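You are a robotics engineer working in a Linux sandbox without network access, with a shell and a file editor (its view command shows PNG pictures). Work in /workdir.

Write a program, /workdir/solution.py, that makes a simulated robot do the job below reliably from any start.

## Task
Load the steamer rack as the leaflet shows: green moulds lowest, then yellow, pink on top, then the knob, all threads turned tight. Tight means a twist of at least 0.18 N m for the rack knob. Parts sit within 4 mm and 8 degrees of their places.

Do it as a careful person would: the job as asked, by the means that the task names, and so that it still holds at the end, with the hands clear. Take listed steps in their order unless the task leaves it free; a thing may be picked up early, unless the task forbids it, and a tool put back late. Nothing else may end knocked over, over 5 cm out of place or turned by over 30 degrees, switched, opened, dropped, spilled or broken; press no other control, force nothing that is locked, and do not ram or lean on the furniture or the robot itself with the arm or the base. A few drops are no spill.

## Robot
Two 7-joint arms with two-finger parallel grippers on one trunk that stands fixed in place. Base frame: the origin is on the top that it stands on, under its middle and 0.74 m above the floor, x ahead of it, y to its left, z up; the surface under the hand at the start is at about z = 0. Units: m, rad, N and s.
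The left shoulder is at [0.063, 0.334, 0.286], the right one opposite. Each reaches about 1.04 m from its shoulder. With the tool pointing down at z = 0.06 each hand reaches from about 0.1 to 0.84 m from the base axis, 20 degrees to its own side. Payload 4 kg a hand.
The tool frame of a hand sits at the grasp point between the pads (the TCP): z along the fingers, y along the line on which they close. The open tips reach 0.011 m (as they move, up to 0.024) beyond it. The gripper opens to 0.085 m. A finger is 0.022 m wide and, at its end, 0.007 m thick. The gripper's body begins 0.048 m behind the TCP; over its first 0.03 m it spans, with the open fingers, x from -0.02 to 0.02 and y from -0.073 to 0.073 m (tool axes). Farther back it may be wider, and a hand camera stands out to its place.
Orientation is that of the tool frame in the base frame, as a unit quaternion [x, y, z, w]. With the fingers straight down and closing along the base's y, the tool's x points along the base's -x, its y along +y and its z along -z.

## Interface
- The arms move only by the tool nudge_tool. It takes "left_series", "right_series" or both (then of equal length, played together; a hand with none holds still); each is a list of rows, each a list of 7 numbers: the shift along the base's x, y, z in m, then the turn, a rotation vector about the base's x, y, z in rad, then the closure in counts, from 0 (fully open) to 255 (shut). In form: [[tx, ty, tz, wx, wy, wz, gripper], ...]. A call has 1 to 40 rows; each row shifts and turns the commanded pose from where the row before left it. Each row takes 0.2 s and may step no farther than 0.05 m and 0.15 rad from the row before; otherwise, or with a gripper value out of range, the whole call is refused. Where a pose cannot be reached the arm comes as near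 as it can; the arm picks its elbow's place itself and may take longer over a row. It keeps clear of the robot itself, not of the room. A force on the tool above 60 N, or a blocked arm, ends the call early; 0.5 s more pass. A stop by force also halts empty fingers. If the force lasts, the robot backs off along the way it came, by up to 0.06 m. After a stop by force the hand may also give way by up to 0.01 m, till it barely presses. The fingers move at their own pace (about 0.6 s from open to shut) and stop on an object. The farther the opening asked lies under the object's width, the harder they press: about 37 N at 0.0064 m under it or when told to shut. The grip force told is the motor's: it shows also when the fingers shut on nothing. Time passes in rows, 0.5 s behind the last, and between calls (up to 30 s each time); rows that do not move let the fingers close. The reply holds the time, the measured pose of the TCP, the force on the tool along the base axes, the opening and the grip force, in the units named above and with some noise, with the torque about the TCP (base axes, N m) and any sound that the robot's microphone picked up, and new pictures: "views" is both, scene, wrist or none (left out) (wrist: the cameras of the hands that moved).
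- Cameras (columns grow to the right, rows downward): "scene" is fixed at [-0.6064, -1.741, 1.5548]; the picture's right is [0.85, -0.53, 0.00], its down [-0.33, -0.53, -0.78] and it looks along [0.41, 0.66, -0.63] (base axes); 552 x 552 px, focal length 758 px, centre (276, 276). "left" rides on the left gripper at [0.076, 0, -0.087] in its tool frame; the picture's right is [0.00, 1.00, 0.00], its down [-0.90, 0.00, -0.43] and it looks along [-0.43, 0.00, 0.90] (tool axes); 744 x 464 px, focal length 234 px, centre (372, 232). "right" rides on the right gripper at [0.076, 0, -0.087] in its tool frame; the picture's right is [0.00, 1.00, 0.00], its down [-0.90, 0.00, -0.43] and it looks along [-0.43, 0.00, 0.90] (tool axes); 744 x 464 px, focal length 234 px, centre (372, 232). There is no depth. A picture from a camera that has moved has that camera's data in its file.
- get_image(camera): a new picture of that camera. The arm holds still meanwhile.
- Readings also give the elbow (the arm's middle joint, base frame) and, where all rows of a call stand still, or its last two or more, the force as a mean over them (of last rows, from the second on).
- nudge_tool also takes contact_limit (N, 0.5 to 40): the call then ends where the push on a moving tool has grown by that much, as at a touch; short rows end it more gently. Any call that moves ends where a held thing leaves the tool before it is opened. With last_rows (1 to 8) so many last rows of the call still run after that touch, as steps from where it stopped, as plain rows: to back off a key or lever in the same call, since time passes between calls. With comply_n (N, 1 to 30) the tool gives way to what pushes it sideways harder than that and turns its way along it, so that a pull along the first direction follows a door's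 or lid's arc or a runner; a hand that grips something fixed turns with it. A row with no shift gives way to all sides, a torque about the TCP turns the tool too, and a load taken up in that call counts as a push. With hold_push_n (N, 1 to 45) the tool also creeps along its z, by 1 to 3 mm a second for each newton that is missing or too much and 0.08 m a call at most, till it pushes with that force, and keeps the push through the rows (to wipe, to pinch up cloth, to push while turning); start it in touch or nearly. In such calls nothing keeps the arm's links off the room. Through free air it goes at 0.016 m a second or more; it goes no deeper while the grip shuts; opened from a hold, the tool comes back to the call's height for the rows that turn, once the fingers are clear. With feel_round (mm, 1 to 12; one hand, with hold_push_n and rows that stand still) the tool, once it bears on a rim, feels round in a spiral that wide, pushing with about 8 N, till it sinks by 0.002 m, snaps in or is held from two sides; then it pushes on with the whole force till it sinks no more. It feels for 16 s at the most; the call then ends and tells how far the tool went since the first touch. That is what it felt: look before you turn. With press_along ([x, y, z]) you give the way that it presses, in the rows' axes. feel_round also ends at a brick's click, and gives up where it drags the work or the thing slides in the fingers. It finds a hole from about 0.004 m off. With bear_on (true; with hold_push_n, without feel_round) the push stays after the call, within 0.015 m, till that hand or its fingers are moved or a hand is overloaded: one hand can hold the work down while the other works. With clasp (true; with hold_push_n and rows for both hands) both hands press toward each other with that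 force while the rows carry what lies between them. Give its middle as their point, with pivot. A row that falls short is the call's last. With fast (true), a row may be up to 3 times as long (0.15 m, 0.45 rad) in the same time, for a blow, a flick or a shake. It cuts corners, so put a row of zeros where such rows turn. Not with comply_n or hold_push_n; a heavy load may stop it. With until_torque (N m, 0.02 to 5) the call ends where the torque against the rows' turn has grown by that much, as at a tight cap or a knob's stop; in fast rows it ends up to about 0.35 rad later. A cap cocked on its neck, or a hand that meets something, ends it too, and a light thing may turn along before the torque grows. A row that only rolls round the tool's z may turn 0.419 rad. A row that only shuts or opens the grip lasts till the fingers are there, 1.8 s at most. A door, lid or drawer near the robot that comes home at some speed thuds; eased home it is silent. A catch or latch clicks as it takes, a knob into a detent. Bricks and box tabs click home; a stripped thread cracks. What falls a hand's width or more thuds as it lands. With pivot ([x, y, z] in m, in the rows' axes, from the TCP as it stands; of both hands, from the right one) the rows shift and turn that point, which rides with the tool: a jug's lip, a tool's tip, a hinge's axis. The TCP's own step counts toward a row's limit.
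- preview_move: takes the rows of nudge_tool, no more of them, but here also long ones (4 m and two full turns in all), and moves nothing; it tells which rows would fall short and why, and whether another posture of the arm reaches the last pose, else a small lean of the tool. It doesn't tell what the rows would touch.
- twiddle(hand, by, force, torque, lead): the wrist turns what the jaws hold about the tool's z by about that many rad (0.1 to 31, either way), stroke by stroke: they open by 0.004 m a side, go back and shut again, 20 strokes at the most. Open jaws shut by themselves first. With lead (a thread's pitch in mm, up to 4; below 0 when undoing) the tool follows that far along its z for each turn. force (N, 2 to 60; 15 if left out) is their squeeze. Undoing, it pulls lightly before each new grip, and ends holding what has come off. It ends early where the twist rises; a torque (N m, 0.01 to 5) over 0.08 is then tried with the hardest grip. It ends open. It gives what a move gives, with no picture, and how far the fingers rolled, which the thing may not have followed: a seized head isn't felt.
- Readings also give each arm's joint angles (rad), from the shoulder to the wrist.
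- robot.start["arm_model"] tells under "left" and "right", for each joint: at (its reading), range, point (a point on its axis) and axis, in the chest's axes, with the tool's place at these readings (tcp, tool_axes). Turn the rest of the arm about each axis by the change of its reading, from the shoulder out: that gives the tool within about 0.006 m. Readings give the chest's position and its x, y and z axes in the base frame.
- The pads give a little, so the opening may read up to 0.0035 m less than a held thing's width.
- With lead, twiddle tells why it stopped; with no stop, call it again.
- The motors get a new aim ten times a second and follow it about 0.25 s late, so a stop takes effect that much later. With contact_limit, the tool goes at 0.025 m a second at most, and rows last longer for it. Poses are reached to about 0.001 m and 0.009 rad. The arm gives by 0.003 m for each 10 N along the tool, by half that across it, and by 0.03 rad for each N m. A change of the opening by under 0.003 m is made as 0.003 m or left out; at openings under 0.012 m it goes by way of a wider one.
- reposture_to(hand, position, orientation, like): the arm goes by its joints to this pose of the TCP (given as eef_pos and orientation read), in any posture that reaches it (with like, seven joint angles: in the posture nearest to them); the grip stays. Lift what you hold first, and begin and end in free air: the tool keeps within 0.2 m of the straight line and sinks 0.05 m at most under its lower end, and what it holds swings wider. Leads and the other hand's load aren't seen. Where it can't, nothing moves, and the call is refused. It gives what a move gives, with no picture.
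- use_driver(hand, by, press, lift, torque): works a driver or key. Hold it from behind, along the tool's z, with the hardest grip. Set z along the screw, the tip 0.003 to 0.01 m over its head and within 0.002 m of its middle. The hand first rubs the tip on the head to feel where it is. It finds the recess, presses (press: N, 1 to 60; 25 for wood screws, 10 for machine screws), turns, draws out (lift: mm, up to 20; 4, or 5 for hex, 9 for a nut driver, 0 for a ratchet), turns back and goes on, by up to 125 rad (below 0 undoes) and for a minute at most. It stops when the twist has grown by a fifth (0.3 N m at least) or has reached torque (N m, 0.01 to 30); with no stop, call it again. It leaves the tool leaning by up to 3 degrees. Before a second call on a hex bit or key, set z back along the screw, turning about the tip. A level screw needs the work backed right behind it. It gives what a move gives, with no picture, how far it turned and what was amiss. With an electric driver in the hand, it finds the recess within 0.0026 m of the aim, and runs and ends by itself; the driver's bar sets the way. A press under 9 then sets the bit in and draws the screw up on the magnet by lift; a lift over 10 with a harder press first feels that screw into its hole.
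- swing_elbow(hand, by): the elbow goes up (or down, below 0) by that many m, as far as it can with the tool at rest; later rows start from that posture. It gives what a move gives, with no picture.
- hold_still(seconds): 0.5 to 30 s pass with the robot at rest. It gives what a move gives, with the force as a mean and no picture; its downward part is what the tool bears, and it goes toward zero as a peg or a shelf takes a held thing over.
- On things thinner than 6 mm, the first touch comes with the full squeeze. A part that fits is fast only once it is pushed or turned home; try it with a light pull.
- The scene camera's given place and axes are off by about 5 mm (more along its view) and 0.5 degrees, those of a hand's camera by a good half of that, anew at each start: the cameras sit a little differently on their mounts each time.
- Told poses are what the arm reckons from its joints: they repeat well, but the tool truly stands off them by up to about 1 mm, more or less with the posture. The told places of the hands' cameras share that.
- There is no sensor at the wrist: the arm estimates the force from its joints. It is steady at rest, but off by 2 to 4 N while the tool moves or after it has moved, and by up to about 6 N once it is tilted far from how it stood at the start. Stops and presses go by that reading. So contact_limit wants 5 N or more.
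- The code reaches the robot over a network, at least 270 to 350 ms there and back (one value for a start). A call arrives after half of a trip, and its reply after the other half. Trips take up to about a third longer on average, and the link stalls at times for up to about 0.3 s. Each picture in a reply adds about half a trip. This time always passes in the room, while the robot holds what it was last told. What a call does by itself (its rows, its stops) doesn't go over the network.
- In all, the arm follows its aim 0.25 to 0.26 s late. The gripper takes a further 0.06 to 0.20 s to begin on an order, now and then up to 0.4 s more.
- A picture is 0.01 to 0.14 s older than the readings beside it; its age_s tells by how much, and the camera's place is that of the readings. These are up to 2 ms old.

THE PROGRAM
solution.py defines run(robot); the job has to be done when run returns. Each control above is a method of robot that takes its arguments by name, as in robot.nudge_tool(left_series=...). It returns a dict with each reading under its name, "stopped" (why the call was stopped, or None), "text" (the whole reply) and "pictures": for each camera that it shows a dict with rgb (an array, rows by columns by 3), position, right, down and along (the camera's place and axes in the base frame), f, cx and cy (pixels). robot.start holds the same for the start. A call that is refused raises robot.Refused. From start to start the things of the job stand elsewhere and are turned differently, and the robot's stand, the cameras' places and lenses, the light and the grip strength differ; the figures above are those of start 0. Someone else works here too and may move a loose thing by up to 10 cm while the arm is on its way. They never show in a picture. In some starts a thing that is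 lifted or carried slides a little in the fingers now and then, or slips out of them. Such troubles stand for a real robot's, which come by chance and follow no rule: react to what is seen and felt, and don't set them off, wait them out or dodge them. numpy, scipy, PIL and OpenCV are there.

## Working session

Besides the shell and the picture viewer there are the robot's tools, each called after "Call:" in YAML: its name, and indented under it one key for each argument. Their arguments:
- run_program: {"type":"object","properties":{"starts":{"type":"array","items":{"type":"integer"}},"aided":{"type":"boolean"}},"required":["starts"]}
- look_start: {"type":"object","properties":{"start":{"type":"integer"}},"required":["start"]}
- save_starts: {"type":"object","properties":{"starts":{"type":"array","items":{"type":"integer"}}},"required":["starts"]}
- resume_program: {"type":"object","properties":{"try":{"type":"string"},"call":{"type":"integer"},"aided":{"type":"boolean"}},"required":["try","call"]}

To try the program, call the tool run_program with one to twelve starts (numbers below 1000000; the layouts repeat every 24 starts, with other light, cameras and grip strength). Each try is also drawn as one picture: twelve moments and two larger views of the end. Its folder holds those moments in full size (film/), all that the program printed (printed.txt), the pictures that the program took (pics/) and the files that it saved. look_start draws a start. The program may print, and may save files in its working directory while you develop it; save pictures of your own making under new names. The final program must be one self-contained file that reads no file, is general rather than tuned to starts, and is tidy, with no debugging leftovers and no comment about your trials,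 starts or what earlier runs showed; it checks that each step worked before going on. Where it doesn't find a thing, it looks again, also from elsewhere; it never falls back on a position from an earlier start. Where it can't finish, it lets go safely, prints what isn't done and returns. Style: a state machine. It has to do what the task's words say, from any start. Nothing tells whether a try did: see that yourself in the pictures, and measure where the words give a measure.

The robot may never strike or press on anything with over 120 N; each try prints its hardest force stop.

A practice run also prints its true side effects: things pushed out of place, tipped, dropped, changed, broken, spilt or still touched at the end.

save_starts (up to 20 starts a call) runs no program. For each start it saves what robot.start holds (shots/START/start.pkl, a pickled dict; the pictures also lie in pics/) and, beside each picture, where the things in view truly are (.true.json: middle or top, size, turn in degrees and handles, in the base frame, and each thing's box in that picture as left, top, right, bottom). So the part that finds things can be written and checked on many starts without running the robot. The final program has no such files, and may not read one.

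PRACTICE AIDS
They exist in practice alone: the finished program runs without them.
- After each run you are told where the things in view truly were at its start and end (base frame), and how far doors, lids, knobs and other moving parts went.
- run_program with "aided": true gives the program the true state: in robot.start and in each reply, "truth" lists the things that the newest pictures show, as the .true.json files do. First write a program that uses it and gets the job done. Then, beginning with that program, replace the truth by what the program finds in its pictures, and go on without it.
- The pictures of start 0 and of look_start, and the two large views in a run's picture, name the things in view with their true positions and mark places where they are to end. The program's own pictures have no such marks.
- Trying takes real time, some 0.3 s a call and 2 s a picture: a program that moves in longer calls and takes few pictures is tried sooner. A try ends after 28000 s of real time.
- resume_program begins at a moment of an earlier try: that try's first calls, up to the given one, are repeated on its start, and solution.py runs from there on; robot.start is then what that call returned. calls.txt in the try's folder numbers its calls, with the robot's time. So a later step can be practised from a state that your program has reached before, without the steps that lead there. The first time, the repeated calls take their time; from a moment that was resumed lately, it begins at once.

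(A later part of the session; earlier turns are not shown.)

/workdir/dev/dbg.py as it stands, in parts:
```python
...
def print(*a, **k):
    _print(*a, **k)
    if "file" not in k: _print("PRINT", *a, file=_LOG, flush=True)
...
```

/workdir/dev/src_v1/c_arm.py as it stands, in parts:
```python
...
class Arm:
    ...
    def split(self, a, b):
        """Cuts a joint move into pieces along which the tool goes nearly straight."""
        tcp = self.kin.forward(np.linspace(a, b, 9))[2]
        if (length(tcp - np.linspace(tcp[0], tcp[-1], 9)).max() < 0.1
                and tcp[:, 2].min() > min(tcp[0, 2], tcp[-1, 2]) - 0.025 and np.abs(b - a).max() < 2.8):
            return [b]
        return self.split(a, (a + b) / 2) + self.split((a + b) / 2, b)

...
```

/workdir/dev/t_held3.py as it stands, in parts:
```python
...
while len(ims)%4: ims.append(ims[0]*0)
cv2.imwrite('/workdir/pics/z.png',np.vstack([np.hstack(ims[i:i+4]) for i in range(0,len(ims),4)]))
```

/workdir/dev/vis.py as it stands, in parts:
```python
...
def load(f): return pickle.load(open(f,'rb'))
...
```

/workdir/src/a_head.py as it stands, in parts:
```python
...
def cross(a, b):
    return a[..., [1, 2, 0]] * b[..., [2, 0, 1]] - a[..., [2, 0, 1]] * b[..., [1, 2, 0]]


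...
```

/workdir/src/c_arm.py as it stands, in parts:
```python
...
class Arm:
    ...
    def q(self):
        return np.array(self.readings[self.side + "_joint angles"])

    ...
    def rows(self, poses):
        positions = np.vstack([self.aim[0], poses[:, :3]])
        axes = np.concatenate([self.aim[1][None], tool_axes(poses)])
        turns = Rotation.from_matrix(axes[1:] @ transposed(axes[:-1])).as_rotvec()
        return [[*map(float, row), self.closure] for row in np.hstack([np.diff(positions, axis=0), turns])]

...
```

Call:
run_program:
  starts: [226,227,228,229,230,231,232,233,234,235,236,237]

```text
start 226: the program ran to its end; ended at 1158 s after 491 calls; force stops 0; side effects: none; picture: runs/043_start226/film.png
truly, at the start (base frame, m): steamer rack foot middle [0.296, -0.196, 0.081], turned -54.0 degrees; steamer plate middle [0.29, 0.168, 0.014], turned -89.0 degrees; green cake mould middle [0.358, -0.44, 0.021], turned -90.0 degrees; green cake mould middle [0.285, -0.349, 0.021], turned -156.0 degrees; green cake mould middle [0.436, -0.518, 0.021], turned -90.0 degrees; rack spacer middle [0.418, 0.233, 0.017], turned 101.0 degrees; steamer plate middle [0.292, 0.004, 0.014], turned -89.0 degrees; yellow cake mould middle [0.175, -0.413, 0.017], turned -45.0 degrees; yellow cake mould middle [0.358, -0.362, 0.021], turned -90.0 degrees; yellow cake mould middle [0.436, -0.44, 0.021], turned -90.0 degrees; rack spacer middle [0.474, 0.21, 0.017], turned -89.0 degrees; steamer plate middle [0.432, 0.087, 0.014], turned -89.0 degrees; pink cake mould middle [0.259, -0.462, 0.021], turned -3.0 degrees; pink cake mould middle [0.358, -0.518, 0.021], turned -90.0 degrees; pink cake mould middle [0.461, -0.368, 0.021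], turned 8.0 degrees; rack knob middle [0.447, -0.057, 0.024], turned -139.0 degrees
truly, at the end (base frame, m): steamer rack foot middle [0.296, -0.197, 0.081], turned -55.0 degrees; steamer plate middle [0.296, -0.197, 0.136], turned 146.0 degrees; green cake mould middle [0.271, -0.237, 0.036], turned -61.0 degrees; green cake mould middle [0.342, -0.197, 0.036], turned -127.0 degrees; green cake mould middle [0.273, -0.156, 0.036], turned 164.0 degrees; steamer plate middle [0.296, -0.197, 0.044], turned -91.0 degrees; yellow cake mould middle [0.341, -0.198, 0.082], turned 21.0 degrees; yellow cake mould middle [0.27, -0.234, 0.082], turned -62.0 degrees; steamer plate middle [0.295, -0.197, 0.09], turned -93.0 degrees; pink cake mould middle [0.341, -0.201, 0.128], turned 54.0 degrees; pink cake mould middle [0.276, -0.156, 0.128], turned -18.0 degrees; pink cake mould middle [0.27, -0.234, 0.128], turned -115.0 degrees; rack knob middle [0.296, -0.197, 0.166], turned -179.0 degrees; rack tray middle [0.361, 0.086, 0.007], turned -89.0 degrees; red tea towel middle [0.347, -0.675, 0.018], its own corners [[0.403, -0.617, 0.001], [0.441, -0.661, 0.001], [0.25, -0.761, 0.001], [0.28, -0.559, 0.01]], 24% lying open; mould tray middle [0.358, -0.44, 0.007], turned -90.0 degrees
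seat: the plate did not go down to its place: stopped in row 3 (left hand): the force on the tool changed by as much as was asked; the commanded pose now lies on the row's line, as far along as the tool got
carry: the right hand did not arrive: stopped in row 3 (right hand): the held thing left the tool; the commanded pose is now the measured one
seat: the knob did not go down to its place: stopped in row 2 (left hand): the force on the tool changed by as much as was asked; the commanded pose now lies on the row's line, as far along as the tool got
The rack is loaded and its knob is tight.

start 227: the program ran to its end; ended at 1009 s after 416 calls; force stops 0; side effects: none; picture: runs/043_start227/film.png
truly, at the start (base frame, m): steamer rack foot middle [0.286, -0.156, 0.081], turned -16.0 degrees; steamer plate middle [0.254, 0.215, 0.014], turned -91.0 degrees; green cake mould middle [0.308, -0.39, 0.021], turned -90.0 degrees; green cake mould middle [0.212, -0.293, 0.021], turned 82.0 degrees; green cake mould middle [0.386, -0.468, 0.021], turned -90.0 degrees; rack spacer middle [0.393, 0.332, 0.013], turned 63.0 degrees; steamer plate middle [0.252, 0.051, 0.014], turned -91.0 degrees; yellow cake mould middle [0.23, -0.468, 0.021], turned -90.0 degrees; yellow cake mould middle [0.308, -0.312, 0.021], turned -90.0 degrees; yellow cake mould middle [0.386, -0.39, 0.021], turned -90.0 degrees; rack spacer middle [0.372, 0.259, 0.017], turned -95.0 degrees; steamer plate middle [0.394, 0.131, 0.014], turned -91.0 degrees; pink cake mould middle [0.23, -0.39, 0.021], turned -90.0 degrees; pink cake mould middle [0.308, -0.468, 0.021], turned -90.0 degrees; pink cake mould middle [0.386, -0.312, 0.021], turned -90.0 degrees; rack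 knob middle [0.427, -0.158, 0.02], turned 74.0 degrees
truly, at the end (base frame, m): steamer rack foot middle [0.286, -0.157, 0.081], turned -16.0 degrees; steamer plate middle [0.286, -0.157, 0.136], turned 137.0 degrees; green cake mould middle [0.257, -0.194, 0.036], turned -44.0 degrees; steamer plate middle [0.286, -0.157, 0.044], turned 140.0 degrees; yellow cake mould middle [0.255, -0.19, 0.082], turned -62.0 degrees; steamer plate middle [0.286, -0.157, 0.09], turned 139.0 degrees; pink cake mould middle [0.33, -0.166, 0.128], turned -48.0 degrees; pink cake mould middle [0.255, -0.189, 0.128], turned -17.0 degrees; pink cake mould middle [0.272, -0.113, 0.128], turned -62.0 degrees; rack knob middle [0.286, -0.157, 0.166], turned 123.0 degrees; red tea towel middle [0.297, -0.625, 0.018], its own corners [[0.353, -0.567, 0.001], [0.391, -0.611, 0.001], [0.2, -0.711, 0.001], [0.23, -0.509, 0.01]], 24% lying open; rack tray middle [0.323, 0.132, 0.007], turned -91.0 degrees; mould tray middle [0.308, -0.39, 0.007], turned -90.0 degrees
The rack is loaded and its knob is tight.

start 228: the program ran to its end; ended at 1030 s after 413 calls; force stops 0; side effects: none; picture: runs/043_start228/film.png
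truly, at the start (base frame, m): steamer rack foot middle [0.291, 0.006, 0.081], turned -71.0 degrees; steamer plate middle [0.308, 0.367, 0.014], turned -90.0 degrees; green cake mould middle [0.371, -0.237, 0.021], turned -91.0 degrees; green cake mould middle [0.294, -0.158, 0.021], turned -91.0 degrees; green cake mould middle [0.448, -0.316, 0.021], turned -91.0 degrees; rack spacer middle [0.446, 0.415, 0.017], turned -41.0 degrees; steamer plate middle [0.308, 0.203, 0.014], turned -90.0 degrees; yellow cake mould middle [0.089, -0.232, 0.017], turned -86.0 degrees; yellow cake mould middle [0.372, -0.159, 0.021], turned -91.0 degrees; yellow cake mould middle [0.449, -0.238, 0.021], turned -91.0 degrees; rack spacer middle [0.412, 0.489, 0.013], turned -160.0 degrees; steamer plate middle [0.449, 0.285, 0.014], turned -90.0 degrees; pink cake mould middle [0.184, -0.212, 0.017], turned -117.0 degrees; pink cake mould middle [0.37, -0.315, 0.021], turned -91.0 degrees; pink cake mould middle [0.45, -0.16, 0.021], turned -91.0 degrees; rack knob middle [0.463, 0.165, 0.024], turned -90.0 degrees
truly, at the end (base frame, m): steamer rack foot middle [0.291, 0.006, 0.081], turned -71.0 degrees; steamer plate middle [0.291, 0.006, 0.136], turned -91.0 degrees; green cake mould middle [0.267, -0.034, 0.036], turned -122.0 degrees; steamer plate middle [0.291, 0.006, 0.044], turned -91.0 degrees; yellow cake mould middle [0.266, -0.035, 0.082], turned -64.0 degrees; steamer plate middle [0.29, 0.005, 0.09], turned 29.0 degrees; pink cake mould middle [0.337, 0.004, 0.128], turned -120.0 degrees; pink cake mould middle [0.27, 0.045, 0.128], turned -64.0 degrees; pink cake mould middle [0.268, -0.033, 0.128], turned -79.0 degrees; rack knob middle [0.291, 0.006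, 0.166], turned -26.0 degrees; rack tray middle [0.378, 0.285, 0.007], turned -90.0 degrees; red tea towel middle [0.347, -0.475, 0.018], its own corners [[0.403, -0.417, 0.001], [0.441, -0.461, 0.001], [0.25, -0.561, 0.001], [0.281, -0.362, 0.01]], 24% lying open
The rack is loaded and its knob is tight.

start 229: the program ran to its end; ended at 983 s after 398 calls; force stops 0; side effects: none; picture: runs/043_start229/film.png
truly, at the start (base frame, m): steamer rack foot middle [0.419, 0.007, 0.081], turned -179.0 degrees; steamer plate middle [0.274, 0.364, 0.014], turned -90.0 degrees; green cake mould middle [0.358, -0.24, 0.021], turned -90.0 degrees; green cake mould middle [0.28, -0.162, 0.021], turned -90.0 degrees; green cake mould middle [0.436, -0.318, 0.021], turned -90.0 degrees; rack spacer middle [0.39, 0.421, 0.017], turned 119.0 degrees; steamer plate middle [0.273, 0.2, 0.014], turned -90.0 degrees; yellow cake mould middle [0.201, -0.35, 0.017], turned -60.0 degrees; yellow cake mould middle [0.358, -0.162, 0.021], turned -90.0 degrees; yellow cake mould middle [0.436, -0.24, 0.021], turned -90.0 degrees; rack spacer middle [0.441, 0.521, 0.013], turned -134.0 degrees; steamer plate middle [0.414, 0.281, 0.014], turned -90.0 degrees; pink cake mould middle [0.167, -0.24, 0.017], turned -28.0 degrees; pink cake mould middle [0.358, -0.318, 0.021], turned -90.0 degrees; pink cake mould middle [0.46, -0.138, 0.021], turned 25.0 degrees; rack knob middle [0.418, 0.136, 0.024], turned 27.0 degrees
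truly, at the end (base frame, m): steamer rack foot middle [0.419, 0.006, 0.081], turned -179.0 degrees; steamer plate middle [0.419, 0.006, 0.136], turned 143.0 degrees; green cake mould middle [0.397, 0.048, 0.036], turned -46.0 degrees; steamer plate middle [0.418, 0.007, 0.044], turned -92.0 degrees; yellow cake mould middle [0.399, 0.046, 0.082], turned 28.0 degrees; steamer plate middle [0.419, 0.006, 0.09], turned -94.0 degrees; pink cake mould middle [0.401, 0.047, 0.128], turned 29.0 degrees; pink cake mould middle [0.464, 0.0, 0.128], turned -33.0 degrees; pink cake mould middle [0.391, -0.031, 0.128], turned 36.0 degrees; rack knob middle [0.419, 0.006, 0.166], turned 3.0 degrees; rack tray middle [0.343, 0.282, 0.007], turned -90.0 degrees; red tea towel middle [0.347, -0.475, 0.018], its own corners [[0.403, -0.417, 0.001], [0.441, -0.461, 0.001], [0.25, -0.561, 0.001], [0.28, -0.359, 0.01]], 24% lying open
The rack is loaded and its knob is tight.

start 230: the program ran to its end; ended at 966 s after 407 calls; force stops 0; side effects: none; picture: runs/043_start230/film.png
truly, at the start (base frame, m): steamer rack foot middle [0.402, -0.004, 0.081], turned 121.0 degrees; steamer plate middle [0.308, 0.367, 0.014], turned -90.0 degrees; green cake mould middle [0.358, -0.24, 0.021], turned -90.0 degrees; green cake mould middle [0.286, -0.184, 0.021], turned 101.0 degrees; green cake mould middle [0.436, -0.318, 0.021], turned -90.0 degrees; rack spacer middle [0.476, 0.544, 0.013], turned -162.0 degrees; steamer plate middle [0.308, 0.203, 0.014], turned -90.0 degrees; yellow cake mould middle [0.28, -0.318, 0.021], turned -90.0 degrees; yellow cake mould middle [0.358, -0.162, 0.021], turned -90.0 degrees; yellow cake mould middle [0.436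, -0.24, 0.021], turned -90.0 degrees; rack spacer middle [0.474, 0.429, 0.017], turned 174.0 degrees; steamer plate middle [0.449, 0.285, 0.014], turned -90.0 degrees; pink cake mould middle [0.163, -0.303, 0.017], turned 176.0 degrees; pink cake mould middle [0.358, -0.318, 0.021], turned -90.0 degrees; pink cake mould middle [0.436, -0.162, 0.021], turned -90.0 degrees; rack knob middle [0.463, 0.165, 0.024], turned -90.0 degrees
truly, at the end (base frame, m): steamer rack foot middle [0.402, -0.005, 0.081], turned 121.0 degrees; steamer plate middle [0.402, -0.006, 0.136], turned 134.0 degrees; steamer plate middle [0.402, -0.005, 0.044], turned -92.0 degrees; steamer plate middle [0.402, -0.006, 0.09], turned -99.0 degrees; pink cake mould middle [0.391, 0.038, 0.128], turned -81.0 degrees; pink cake mould middle [0.445, -0.018, 0.128], turned -48.0 degrees; pink cake mould middle [0.369, -0.038, 0.128], turned -77.0 degrees; rack knob middle [0.402, -0.005, 0.166], turned -131.0 degrees; rack tray middle [0.378, 0.285, 0.007], turned -90.0 degrees; red tea towel middle [0.347, -0.475, 0.018], its own corners [[0.403, -0.417, 0.001], [0.441, -0.461, 0.001], [0.25, -0.561, 0.001], [0.28, -0.359, 0.01]], 24% lying open
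grasp: the spacer is not in the fingers
The rack is loaded and its knob is tight.

start 231: the program ran to its end; ended at 1077 s after 434 calls; force stops 0; side effects: none; picture: runs/043_start231/film.png
truly, at the start (base frame, m): steamer rack foot middle [0.307, -0.163, 0.081], turned -91.0 degrees; steamer plate middle [0.258, 0.217, 0.014], turned -90.0 degrees; green cake mould middle [0.322, -0.382, 0.021], turned -90.0 degrees; green cake mould middle [0.219, -0.3, 0.021], turned 98.0 degrees; green cake mould middle [0.399, -0.461, 0.021], turned -90.0 degrees; rack spacer middle [0.392, 0.242, 0.017], turned 87.0 degrees; steamer plate middle [0.258, 0.053, 0.014], turned -90.0 degrees; yellow cake mould middle [0.124, -0.425, 0.017], turned 53.0 degrees; yellow cake mould middle [0.322, -0.304, 0.021], turned -90.0 degrees; yellow cake mould middle [0.4, -0.383, 0.021], turned -90.0 degrees; rack spacer middle [0.335, 0.363, 0.013], turned 30.0 degrees; steamer plate middle [0.399, 0.135, 0.014], turned -90.0 degrees; pink cake mould middle [0.245, -0.374, 0.021], turned -10.0 degrees; pink cake mould middle [0.321, -0.46, 0.021], turned -90.0 degrees; pink cake mould middle [0.4, -0.305, 0.021], turned -90.0 degrees; rack knob middle [0.427, -0.106, 0.02], turned 64.0 degrees
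truly, at the end (base frame, m): steamer rack foot middle [0.307, -0.164, 0.081], turned -92.0 degrees; steamer plate middle [0.307, -0.164, 0.136], turned -152.0 degrees; green cake mould middle [0.329, -0.203, 0.036], turned 23.0 degrees; steamer plate middle [0.306, -0.164, 0.044], turned -30.0 degrees; yellow cake mould middle [0.329, -0.203, 0.082], turned 94.0 degrees; steamer plate middle [0.307, -0.163, 0.09], turned -151.0 degrees; pink cake mould middle [0.329, -0.204, 0.128], turned 32.0 degrees; pink cake mould middle [0.261, -0.161, 0.128], turned -33.0 degrees; pink cake mould middle [0.332, -0.124, 0.128], turned -79.0 degrees; rack knob middle [0.307, -0.164, 0.166], turned 99.0 degrees; red tea towel middle [0.297, -0.625, 0.018], its own corners [[0.353, -0.567, 0.001], [0.39, -0.611, 0.001], [0.2, -0.711, 0.001], [0.23, -0.51, 0.01]], 24% lying open; rack tray middle [0.328, 0.135, 0.007], turned -90.0 degrees; mould tray middle [0.322, -0.382, 0.007], turned -90.0 degrees
align: the rack is not where it was
The rack is loaded and its knob is tight.

start 232: the program ran to its end; ended at 1035 s after 410 calls; force stops 0; side effects: none; picture: runs/043_start232/film.png
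truly, at the start (base frame, m): steamer rack foot middle [0.304, -0.205, 0.081], turned -81.0 degrees; steamer plate middle [0.28, 0.161, 0.014], turned -91.0 degrees; green cake mould middle [0.367, -0.432, 0.021], turned -89.0 degrees; green cake mould middle [0.288, -0.356, 0.021], turned -89.0 degrees; green cake mould middle [0.446, -0.509, 0.021], turned -89.0 degrees; rack spacer middle [0.274, 0.316, 0.013], turned 135.0 degrees; steamer plate middle [0.279, -0.003, 0.014], turned -91.0 degrees; yellow cake mould middle [0.15, -0.426, 0.017], turned 4.0 degrees; yellow cake mould middle [0.366, -0.354, 0.021], turned -89.0 degrees; yellow cake mould middle [0.445, -0.431, 0.021], turned -89.0 degrees; rack spacer middle [0.423, 0.324, 0.013], turned 111.0 degrees; steamer plate middle [0.421, 0.078, 0.014], turned -91.0 degrees; pink cake mould middle [0.155, -0.528, 0.017], turned 86.0 degrees; pink cake mould middle [0.368, -0.51, 0.021], turned -89.0 degrees; pink cake mould middle [0.444, -0.353, 0.021], turned -89.0 degrees; rack knob middle [0.433, -0.042, 0.024], turned -91.0 degrees
truly, at the end (base frame, m): steamer rack foot middle [0.304, -0.205, 0.081], turned -81.0 degrees; steamer plate middle [0.305, -0.205, 0.136], turned 146.0 degrees; green cake mould middle [0.28, -0.243, 0.036], turned -17.0 degrees; steamer plate middle [0.304, -0.204, 0.044], turned -92.0 degrees; steamer plate middle [0.305, -0.205, 0.09], turned 147.0 degrees; pink cake mould middle [0.351, -0.209, 0.128], turned 173.0 degrees; pink cake mould middle [0.285, -0.164, 0.128], turned -33.0 degrees; pink cake mould middle [0.278, -0.242, 0.128], turned -91.0 degrees; rack knob middle [0.304, -0.205, 0.166], turned -129.0 degrees; rack tray middle [0.35, 0.079, 0.007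], turned -91.0 degrees; red tea towel middle [0.347, -0.675, 0.018], its own corners [[0.403, -0.617, 0.001], [0.44, -0.661, 0.001], [0.25, -0.761, 0.001], [0.28, -0.56, 0.01]], 24% lying open; mould tray middle [0.367, -0.432, 0.007], turned -89.0 degrees
The rack is loaded and its knob is tight.

start 233: the program ran to its end; ended at 1205 s after 488 calls; force stops 0; side effects: none; picture: runs/043_start233/film.png
truly, at the start (base frame, m): steamer rack foot middle [0.256, 0.0, 0.081], turned -93.0 degrees; steamer plate middle [0.208, 0.367, 0.014], turned -90.0 degrees; green cake mould middle [0.268, -0.237, 0.021], turned -92.0 degrees; green cake mould middle [0.19, -0.137, 0.021], turned 51.0 degrees; green cake mould middle [0.343, -0.318, 0.021], turned -92.0 degrees; rack spacer middle [0.377, 0.531, 0.013], turned -67.0 degrees; steamer plate middle [0.208, 0.203, 0.014], turned -90.0 degrees; yellow cake mould middle [0.186, -0.239, 0.021], turned -55.0 degrees; yellow cake mould middle [0.271, -0.159, 0.021], turned -92.0 degrees; yellow cake mould middle [0.346, -0.24, 0.021], turned -92.0 degrees; rack spacer middle [0.385, 0.44, 0.017], turned 137.0 degrees; steamer plate middle [0.349, 0.285, 0.014], turned -90.0 degrees; pink cake mould middle [0.065, -0.235, 0.017], turned -24.0 degrees; pink cake mould middle [0.265, -0.315, 0.021], turned -92.0 degrees; pink cake mould middle [0.371, -0.153, 0.021], turned -67.0 degrees; rack knob middle [0.365, 0.137, 0.024], turned 18.0 degrees
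truly, at the end (base frame, m): steamer rack foot middle [0.257, 0.0, 0.081], turned -94.0 degrees; steamer plate middle [0.257, -0.001, 0.136], turned 167.0 degrees; green cake mould middle [0.246, -0.044, 0.036], turned -93.0 degrees; green cake mould middle [0.222, 0.03, 0.036], turned 146.0 degrees; steamer plate middle [0.256, 0.0, 0.044], turned -72.0 degrees; yellow cake mould middle [0.222, 0.03, 0.082], turned -109.0 degrees; yellow cake mould middle [0.246, -0.045, 0.082], turned -95.0 degrees; steamer plate middle [0.256, 0.0, 0.09], turned -73.0 degrees; pink cake mould middle [0.3, 0.013, 0.128], turned -104.0 degrees; pink cake mould middle [0.222, 0.03, 0.128], turned -66.0 degrees; pink cake mould middle [0.246, -0.045, 0.128], turned 6.0 degrees; rack knob middle [0.257, 0.0, 0.166], turned -37.0 degrees; red tea towel middle [0.247, -0.475, 0.018], its own corners [[0.303, -0.417, 0.001], [0.341, -0.461, 0.001], [0.15, -0.561, 0.001], [0.18, -0.36, 0.01]], 24% lying open; rack tray middle [0.278, 0.285, 0.007], turned -90.0 degrees
approach: the spacer is not where it was
carry: the left arm has no room to go on
carry: the left arm has no room to go on
The rack is loaded and its knob is tight.

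start 234: the program ran to its end; ended at 981 s after 387 calls; force stops 0; side effects: none; picture: runs/043_start234/film.png
truly, at the start (base frame, m): steamer rack foot middle [0.377, 0.002, 0.081], turned -100.0 degrees; steamer plate middle [0.303, 0.361, 0.014], turned -92.0 degrees; green cake mould middle [0.369, -0.235, 0.021], turned -89.0 degrees; green cake mould middle [0.289, -0.159, 0.021], turned -89.0 degrees; green cake mould middle [0.448, -0.312, 0.021], turned -89.0 degrees; rack spacer middle [0.429, 0.499, 0.013], turned -153.0 degrees; steamer plate middle [0.297, 0.197, 0.014], turned -92.0 degrees; yellow cake mould middle [0.176, -0.251, 0.017], turned 42.0 degrees; yellow cake mould middle [0.367, -0.157, 0.021], turned -89.0 degrees; yellow cake mould middle [0.447, -0.234, 0.021], turned -89.0 degrees; rack spacer middle [0.279, 0.513, 0.013], turned -177.0 degrees; steamer plate middle [0.441, 0.274, 0.014], turned -92.0 degrees; pink cake mould middle [0.291, -0.237, 0.021], turned -89.0 degrees; pink cake mould middle [0.37, -0.313, 0.021], turned -89.0 degrees; pink cake mould middle [0.445, -0.156, 0.021], turned -89.0 degrees; rack knob middle [0.42, 0.164, 0.024], turned -7.0 degrees
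truly, at the end (base frame, m): steamer rack foot middle [0.377, 0.002, 0.081], turned -100.0 degrees; steamer plate middle [0.378, 0.001, 0.136], turned 146.0 degrees; green cake mould middle [0.353, -0.038, 0.036], turned -105.0 degrees; steamer plate middle [0.377, 0.001, 0.044], turned -91.0 degrees; yellow cake mould middle [0.352, -0.037, 0.082], turned -61.0 degrees; steamer plate middle [0.378, 0.002, 0.09], turned -93.0 degrees; pink cake mould middle [0.424, -0.003, 0.128], turned -77.0 degrees; pink cake mould middle [0.357, 0.042, 0.128], turned -48.0 degrees; pink cake mould middle [0.351, -0.036, 0.128], turned -92.0 degrees; rack knob middle [0.377, 0.002, 0.166], turned -49.0 degrees; rack tray middle [0.37, 0.277, 0.007], turned -92.0 degrees; red tea towel middle [0.347, -0.475, 0.018], its own corners [[0.403, -0.417, 0.001], [0.441, -0.461, 0.001], [0.25, -0.561, 0.001], [0.279, -0.358, 0.01]], 24% lying open
The rack is loaded and its knob is tight.

start 235: the program ran to its end; ended at 1000 s after 421 calls; force stops 0; side effects: none; picture: runs/043_start235/film.png
truly, at the start (base frame, m): steamer rack foot middle [0.405, -0.006, 0.081], turned 176.0 degrees; steamer plate middle [0.308, 0.367, 0.014], turned -90.0 degrees; green cake mould middle [0.358, -0.24, 0.021], turned -90.0 degrees; green cake mould middle [0.28, -0.162, 0.021], turned -90.0 degrees; green cake mould middle [0.436, -0.318, 0.021], turned -90.0 degrees; rack spacer middle [0.455, 0.556, 0.013], turned -176.0 degrees; steamer plate middle [0.308, 0.203, 0.014], turned -90.0 degrees; yellow cake mould middle [0.28, -0.318, 0.021], turned -90.0 degrees; yellow cake mould middle [0.358, -0.162, 0.021], turned -90.0 degrees; yellow cake mould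 middle [0.436, -0.24, 0.021], turned -90.0 degrees; rack spacer middle [0.492, 0.407, 0.017], turned -90.0 degrees; steamer plate middle [0.449, 0.285, 0.014], turned -90.0 degrees; pink cake mould middle [0.175, -0.265, 0.017], turned 30.0 degrees; pink cake mould middle [0.358, -0.318, 0.021], turned -90.0 degrees; pink cake mould middle [0.454, -0.147, 0.021], turned -150.0 degrees; rack knob middle [0.443, 0.166, 0.024], turned 100.0 degrees
truly, at the end (base frame, m): steamer rack foot middle [0.405, -0.006, 0.081], turned 176.0 degrees; steamer plate middle [0.406, -0.007, 0.136], turned 151.0 degrees; green cake mould middle [0.385, -0.047, 0.036], turned -107.0 degrees; steamer plate middle [0.406, -0.006, 0.044], turned -86.0 degrees; yellow cake mould middle [0.385, -0.047, 0.082], turned -77.0 degrees; steamer plate middle [0.406, -0.006, 0.09], turned -88.0 degrees; pink cake mould middle [0.382, 0.032, 0.128], turned -3.0 degrees; pink cake mould middle [0.453, -0.007, 0.128], turned -47.0 degrees; pink cake mould middle [0.383, -0.047, 0.128], turned -138.0 degrees; rack knob middle [0.405, -0.006, 0.166], turned 62.0 degrees; rack tray middle [0.378, 0.285, 0.007], turned -90.0 degrees; red tea towel middle [0.347, -0.475, 0.018], its own corners [[0.403, -0.417, 0.001], [0.441, -0.461, 0.001], [0.25, -0.561, 0.001], [0.28, -0.359, 0.01]], 24% lying open
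align: the rack is not where it was
grasp: the spacer is not in the fingers
The rack is loaded and its knob is tight.

start 236: the program ran to its end; ended at 1108 s after 447 calls; force stops 0; side effects: none; picture: runs/043_start236/film.png
truly, at the start (base frame, m): steamer rack foot middle [0.261, 0.006, 0.081], turned 17.0 degrees; steamer plate middle [0.258, 0.367, 0.014], turned -90.0 degrees; green cake mould middle [0.308, -0.24, 0.021], turned -90.0 degrees; green cake mould middle [0.211, -0.154, 0.021], turned 154.0 degrees; green cake mould middle [0.386, -0.318, 0.021], turned -90.0 degrees; rack spacer middle [0.279, 0.511, 0.013], turned 95.0 degrees; steamer plate middle [0.258, 0.203, 0.014], turned -90.0 degrees; yellow cake mould middle [0.093, -0.225, 0.017], turned -176.0 degrees; yellow cake mould middle [0.308, -0.162, 0.021], turned -90.0 degrees; yellow cake mould middle [0.407, -0.241, 0.021], turned -129.0 degrees; rack spacer middle [0.394, 0.384, 0.017], turned 87.0 degrees; steamer plate middle [0.399, 0.285, 0.014], turned -90.0 degrees; pink cake mould middle [0.23, -0.24, 0.021], turned -90.0 degrees; pink cake mould middle [0.308, -0.318, 0.021], turned -90.0 degrees; pink cake mould middle [0.386, -0.162, 0.021], turned -90.0 degrees; rack knob middle [0.384, 0.162, 0.024], turned -9.0 degrees
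truly, at the end (base frame, m): steamer rack foot middle [0.262, 0.006, 0.081], turned 17.0 degrees; steamer plate middle [0.262, 0.006, 0.136], turned -173.0 degrees; steamer plate middle [0.262, 0.006, 0.044], turned -171.0 degrees; yellow cake mould middle [0.219, 0.025, 0.082], turned -61.0 degrees; steamer plate middle [0.262, 0.007, 0.09], turned -172.0 degrees; pink cake mould middle [0.298, 0.034, 0.128], turned -62.0 degrees; pink cake mould middle [0.22, 0.024, 0.128], turned -32.0 degrees; pink cake mould middle [0.267, -0.039, 0.128], turned -78.0 degrees; rack knob middle [0.262, 0.006, 0.166], turned -66.0 degrees; red tea towel middle [0.297, -0.475, 0.018], its own corners [[0.353, -0.417, 0.001], [0.391, -0.461, 0.001], [0.2, -0.561, 0.001], [0.23, -0.359, 0.01]], 24% lying open; rack tray middle [0.328, 0.285, 0.007], turned -90.0 degrees
carry: the left hand did not arrive: stopped in row 7 (left hand): the held thing left the tool; the commanded pose is now the measured one
grasp: the fingers met something on their way down to the plate
grasp: the yellow mould is not in the fingers
The rack is loaded and its knob is tight.

start 237: the program ran to its end; ended at 1004 s after 418 calls; force stops 0; side effects: none; picture: runs/043_start237/film.png
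truly, at the start (base frame, m): steamer rack foot middle [0.298, -0.156, 0.081], turned -84.0 degrees; steamer plate middle [0.258, 0.217, 0.014], turned -90.0 degrees; green cake mould middle [0.308, -0.39, 0.021], turned -90.0 degrees; green cake mould middle [0.23, -0.312, 0.021], turned -90.0 degrees; green cake mould middle [0.386, -0.468, 0.021], turned -90.0 degrees; rack spacer middle [0.472, 0.372, 0.013], turned -102.0 degrees; steamer plate middle [0.258, 0.053, 0.014], turned -90.0 degrees; yellow cake mould middle [0.107, -0.46, 0.017], turned -149.0 degrees; yellow cake mould middle [0.308, -0.312, 0.021], turned -90.0 degrees; yellow cake mould middle [0.386, -0.39, 0.021], turned -90.0 degrees; steamer plate middle [0.399, 0.135, 0.014], turned -90.0 degrees; pink cake mould middle [0.23, -0.39, 0.021], turned -90.0 degrees; pink cake mould middle [0.308, -0.468, 0.021], turned -90.0 degrees; pink cake mould middle [0.402, -0.287, 0.021], turned 20.0 degrees; rack knob middle [0.413, 0.015, 0.024], turned -90.0 degrees; steamer leaflet middle [0.58, -0.517, 0.133], turned -89.0 degrees
truly, at the end (base frame, m): steamer rack foot middle [0.298, -0.157, 0.081], turned -85.0 degrees; steamer plate middle [0.297, -0.157, 0.136], turned 146.0 degrees; green cake mould middle [0.345, -0.157, 0.036], turned -60.0 degrees; steamer plate middle [0.299, -0.157, 0.044], turned 150.0 degrees; yellow cake mould middle [0.342, -0.159, 0.082], turned -45.0 degrees; steamer plate middle [0.297, -0.158, 0.09], turned 148.0 degrees; pink cake mould middle [0.344, -0.161, 0.128], turned -49.0 degrees; pink cake mould middle [0.272, -0.195, 0.128], turned -18.0 degrees; pink cake mould middle [0.276, -0.117, 0.128], turned 61.0 degrees; rack knob middle [0.298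, -0.157, 0.166], turned -130.0 degrees; red tea towel middle [0.297, -0.625, 0.018], its own corners [[0.353, -0.567, 0.001], [0.391, -0.611, 0.001], [0.2, -0.711, 0.001], [0.23, -0.509, 0.01]], 24% lying open; rack tray middle [0.328, 0.135, 0.007], turned -90.0 degrees; mould tray middle [0.308, -0.39, 0.007], turned -90.0 degrees
The rack is loaded and its knob is tight.
```

```bash
cd /workdir && ls runs/043_start226 runs/043_start226/film && for s in 226 227 228 229 230 231 232 233 234 235 236 237; do echo "== $s"; cat runs/043_start$s/printed.txt | cut -c1-200; done; tail -25 runs/043_start226/calls.txt | cut -c1-250
```

```text
runs/043_start226:
calls.txt
film
film.png
pics
printed.txt
solution.py

runs/043_start226/film:
00_0s.png
01_45s.png
02_87s.png
03_130s.png
04_183s.png
05_264s.png
06_378s.png
07_522s.png
08_727s.png
09_856s.png
10_1006s.png
11_1158s.png
== 226
seat: the plate did not go down to its place: stopped in row 3 (left hand): the force on the tool changed by as much as was asked; the commanded pose now lies on the row's line, as far along as the to
carry: the right hand did not arrive: stopped in row 3 (right hand): the held thing left the tool; the commanded pose is now the measured one
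seat: the knob did not go down to its place: stopped in row 2 (left hand): the force on the tool changed by as much as was asked; the commanded pose now lies on the row's line, as far along as the too
The rack is loaded and its knob is tight.
== 227
The rack is loaded and its knob is tight.
== 228
The rack is loaded and its knob is tight.
== 229
The rack is loaded and its knob is tight.
== 230
grasp: the spacer is not in the fingers
The rack is loaded and its knob is tight.
== 231
align: the rack is not where it was
The rack is loaded and its knob is tight.
== 232
The rack is loaded and its knob is tight.
== 233
approach: the spacer is not where it was
carry: the left arm has no room to go on
carry: the left arm has no room to go on
The rack is loaded and its knob is tight.
== 234
The rack is loaded and its knob is tight.
== 235
align: the rack is not where it was
grasp: the spacer is not in the fingers
The rack is loaded and its knob is tight.
== 236
carry: the left hand did not arrive: stopped in row 7 (left hand): the held thing left the tool; the commanded pose is now the measured one
grasp: the fingers met something on their way down to the plate
grasp: the yellow mould is not in the fingers
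The rack is loaded and its knob is tight.
== 237
The rack is loaded and its knob is tight.
467 1104.9 s nudge_tool
468 1105.9 s nudge_tool
469 1107.9 s nudge_tool
470 1109.3 s nudge_tool
471 1121.0 s nudge_tool
472 1122.6 s nudge_tool
473 1123.6 s nudge_tool
474 1124.6 s nudge_tool
475 1125.6 s nudge_tool
476 1127.6 s nudge_tool
477 1128.9 s nudge_tool
478 1133.7 s nudge_tool
479 1134.9 s nudge_tool
480 1135.9 s nudge_tool
481 1136.9 s nudge_tool
482 1138.2 s nudge_tool
483 1139.4 s nudge_tool
484 1143.5 s nudge_tool
485 1144.8 s nudge_tool
486 1145.8 s nudge_tool
487 1147.4 s nudge_tool
488 1149.1 s swing_elbow
489 1151.3 s nudge_tool
490 1153.1 s swing_elbow
491 1158.0 s nudge_tool
```

View /workdir/runs/043_start226/film.png

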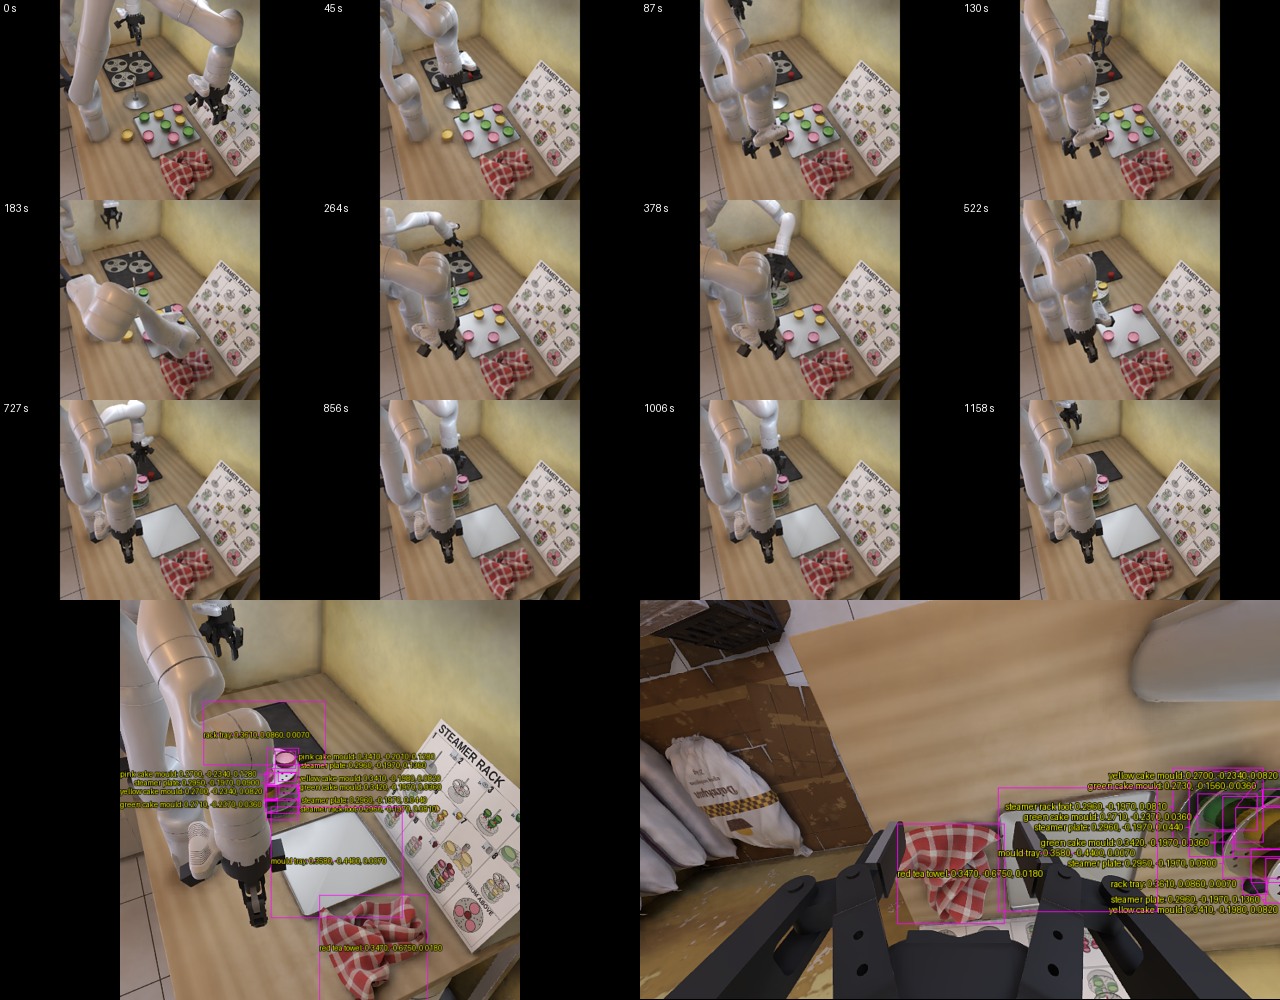

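```bash
cd /workdir && ls runs/043_start226/pics | head -12; ls runs/043_start226/pics | wc -l; cat runs/043_start226/pics/$(ls runs/043_start226/pics | grep json | sed -n 20p); cat dev/t_tilts.py; grep -n "def stand_beside" -A32 solution.py
```

```text
000_left.json
000_left.png
000_right.json
000_right.png
000_scene.json
000_scene.png
012_right.json
012_right.png
014_right.json
014_right.png
017_right.json
017_right.png
140
{"position": [0.2774, -0.2602, 0.3257], "right": [0.966, 0.2584, -0.0004], "down": [0.2351, -0.8797, -0.4133], "along": [-0.1072, 0.3992, -0.9106], "f": 234.1, "cx": 372.0, "cy": 232.0, "age_s": 0.034}import glob,pickle,sys,numpy as np
for d in sorted(sum((glob.glob(f'/workdir/runs/{a}_*') for a in sys.argv[1:]),[])):
    seen={}
    for f in sorted(glob.glob(d+'/s*.pkl')):
        v=pickle.load(open(f,'rb'))
        if not v.get('truth') or v.get('foot') is None: continue
        for t in v['truth']:
            c=np.array(t.get('centre',[9,9,9]))
            if np.hypot(*(c[:2]-v['foot']))<.06 and .03<c[2]<.15 and t['name'].split()[-1] in('mould','plate','spacer'):
                key=(t['name'],round((c[2]-.036)/.046), round(np.arctan2(*(c[:2]-v['foot']))/(np.pi/3)) if 'mould' in t['name'] else 0)
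                seen.setdefault(key,[]).append((int(f[-7:-4]),t['tilt'],c[2]))
    print(d[-12:],[(k,s[-1]) for k,s in seen.items() if s[-1][1]>=3])
812:    def stand_beside(self, point, bearings, posts):
813-        """Brings the camera to where it sees this point slantwise, from about one of these bearings."""
814-        choices = np.array(list(product(bearings, (0, 0.35, -0.35), (math.pi / 2, -math.pi / 2))))
815-        ways, azimuths = choices[:, :2].sum(1), choices.sum(1)
816-        poses = np.c_[0.18 * heading(ways), 0 * ways, azimuths, 0 * ways] + (*point[:2], point[2] + 0.19, 0, 0.25)
817-        poses[:, :3] -= tool_axes(poses) @ CAMERA
818-        self.stand_at(poses, posts, np.abs(choices[:, 1]) + 0.5 * np.abs(wrap(azimuths - self.pose[3])), 40)
819-
820-    def park(self, posts):
821-        """Folds the arm away to its own side of the table."""
822-        places = np.array(PARKING[self.side])
823-        if length(places - self.position[:2]).min() > 0.02 or self.position[2] < CRUISE - 0.02:
824-            start = self.pose
825-            poses = np.array([(*place, CRUISE, start[3] + self.bearing_change(start, place) + by, 0)
826-                              for place in places for by in (0, 0.7, -0.7, 1.4, -1.4)])
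827-            self.stand_at(poses, posts, 0.1 * np.arange(len(poses)), 150)
828-
829-
830-# ------------------------------------------------------------------------------------ pictures
831-
832-class Shot:
833-    """A hand camera's picture, and which of its pixels the robot itself does not hide."""
834-
835-    def __init__(self, arm, picture):
836-        self.arm = arm
837-        self.origin = np.array(picture["position"])
838-        self.frame = Rotation.from_matrix(np.column_stack([picture[k] for k in ("right", "down", "along")])).as_matrix()
839-        self.focal, self.centre = picture["f"], np.array([picture["cx"], picture["cy"]]) - 0.5
840-        self.rgb = cv2.GaussianBlur(np.asarray(picture["rgb"], np.float32), (0, 0), 0.7)
841-        self.clear = np.ones(self.rgb.shape[:2], np.uint8)
842-        self.hide(carried(finger_balls(arm.opening), arm.position, arm.axes))
843-        self.hide([(x, y, z, radius) for x, y, radius, bottom, top in (arm.column, arm.other.column, *Room.MAST)
844-                   for z in np.arange(bottom, min(top, self.origin[2]), radius / 2)])
```

```bash
cd /workdir && cat > dev/sheet.py <<'EOF'
"""Contact sheet of the slantwise rack pictures of some tries: python dev/sheet.py RUN start:x,y ..."""
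import glob, json, sys, numpy as np, cv2
run=sys.argv[1]; rows=[]
for a in sys.argv[2:]:
    s,xy=a.split(':'); xy=np.array(list(map(float,xy.split(','))))
    tiles=[]
    for f in sorted(glob.glob(f'/workdir/runs/{run}_start{s}/pics/*.json')):
        if 'scene' in f or '/000_' in f: continue
        c=json.load(open(f)); p=np.array(c['position']); d=np.hypot(*(p[:2]-xy))
        tier=(p[2]-0.19-0.046)/0.046
        if abs(d-0.18)<0.012 and p[2]<0.345 and c['along'][2]>-0.95:
            R=np.array([c['right'],c['down'],c['along']]); 
            t=np.r_[xy,p[2]-0.19-0.008]-p
            # virtual camera looking at the tier, upright
            z=t/np.linalg.norm(t); x=np.cross(z,[0,0,1.]); x/=np.linalg.norm(x); y=np.cross(z,x)
            W,H,F=300,240,480
            u,v=np.meshgrid(np.arange(W)-W/2,np.arange(H)-H/2)
            rays=u[...,None]*x+v[...,None]*y+F*z; q=rays@R.T
            im=cv2.imread(f[:-5]+'.png')
            im=cv2.remap(im,(q[...,0]/q[...,2]*c['f']+c['cx']).astype('f4'),(q[...,1]/q[...,2]*c['f']+c['cy']).astype('f4'),cv2.INTER_CUBIC)
            cv2.putText(im,f"{s} {f.split('/')[-1][:3]} z{p[2]:.3f}",(3,14),0,.45,(0,255,255),1)
            tiles.append(im)
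    print(s,len(tiles))
    tiles=(tiles+[np.zeros((240,300,3),'u1')]*5)[:5]
    rows.append(np.hstack(tiles))
cv2.imwrite('/workdir/pics/z.png',np.vstack(rows))
EOF
rm -f pics/z.png; python dev/sheet.py 043 226:0.296,-0.197 227:0.286,-0.157 228:0.291,0.006 229:0.419,0.006 230:0.402,-0.005 231:0.307,-0.164
```

```text
226 0
227 0
228 0
229 0
230 1
231 0
```

View /workdir/pics/z.png

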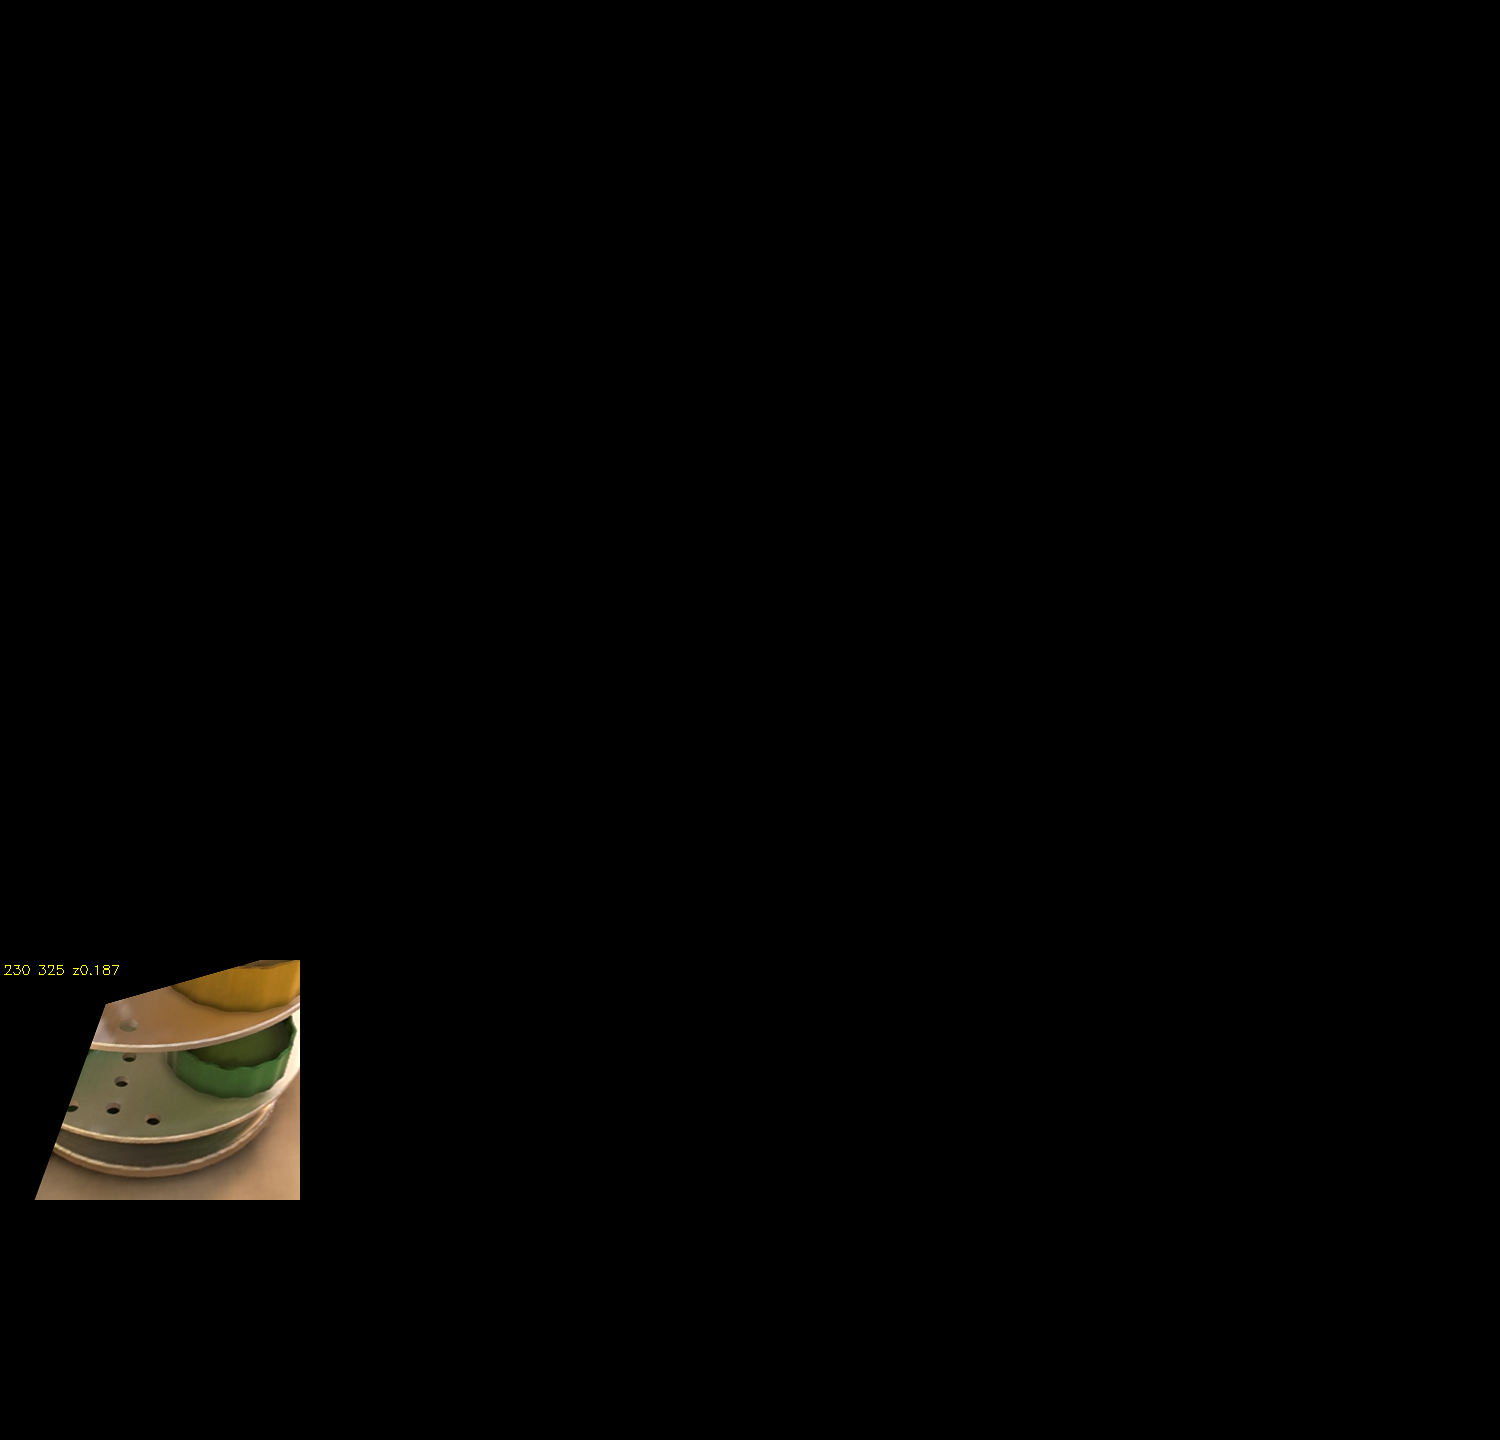

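```bash
cd /workdir && sed -i "s/if abs(d-0.18)<0.012 and p\[2\]<0.345 and c\['along'\]\[2\]>-0.95:/if abs(d-0.18)<0.012 and 0.22<p[2]<0.345 and abs(tier-round(tier))<0.13:/" dev/sheet.py && rm -f pics/z.png; python dev/sheet.py 043 226:0.296,-0.197 227:0.286,-0.157 228:0.291,0.006 229:0.419,0.006 230:0.402,-0.005 231:0.307,-0.164
```

```text
226 0
227 0
228 0
229 0
230 0
231 3
```

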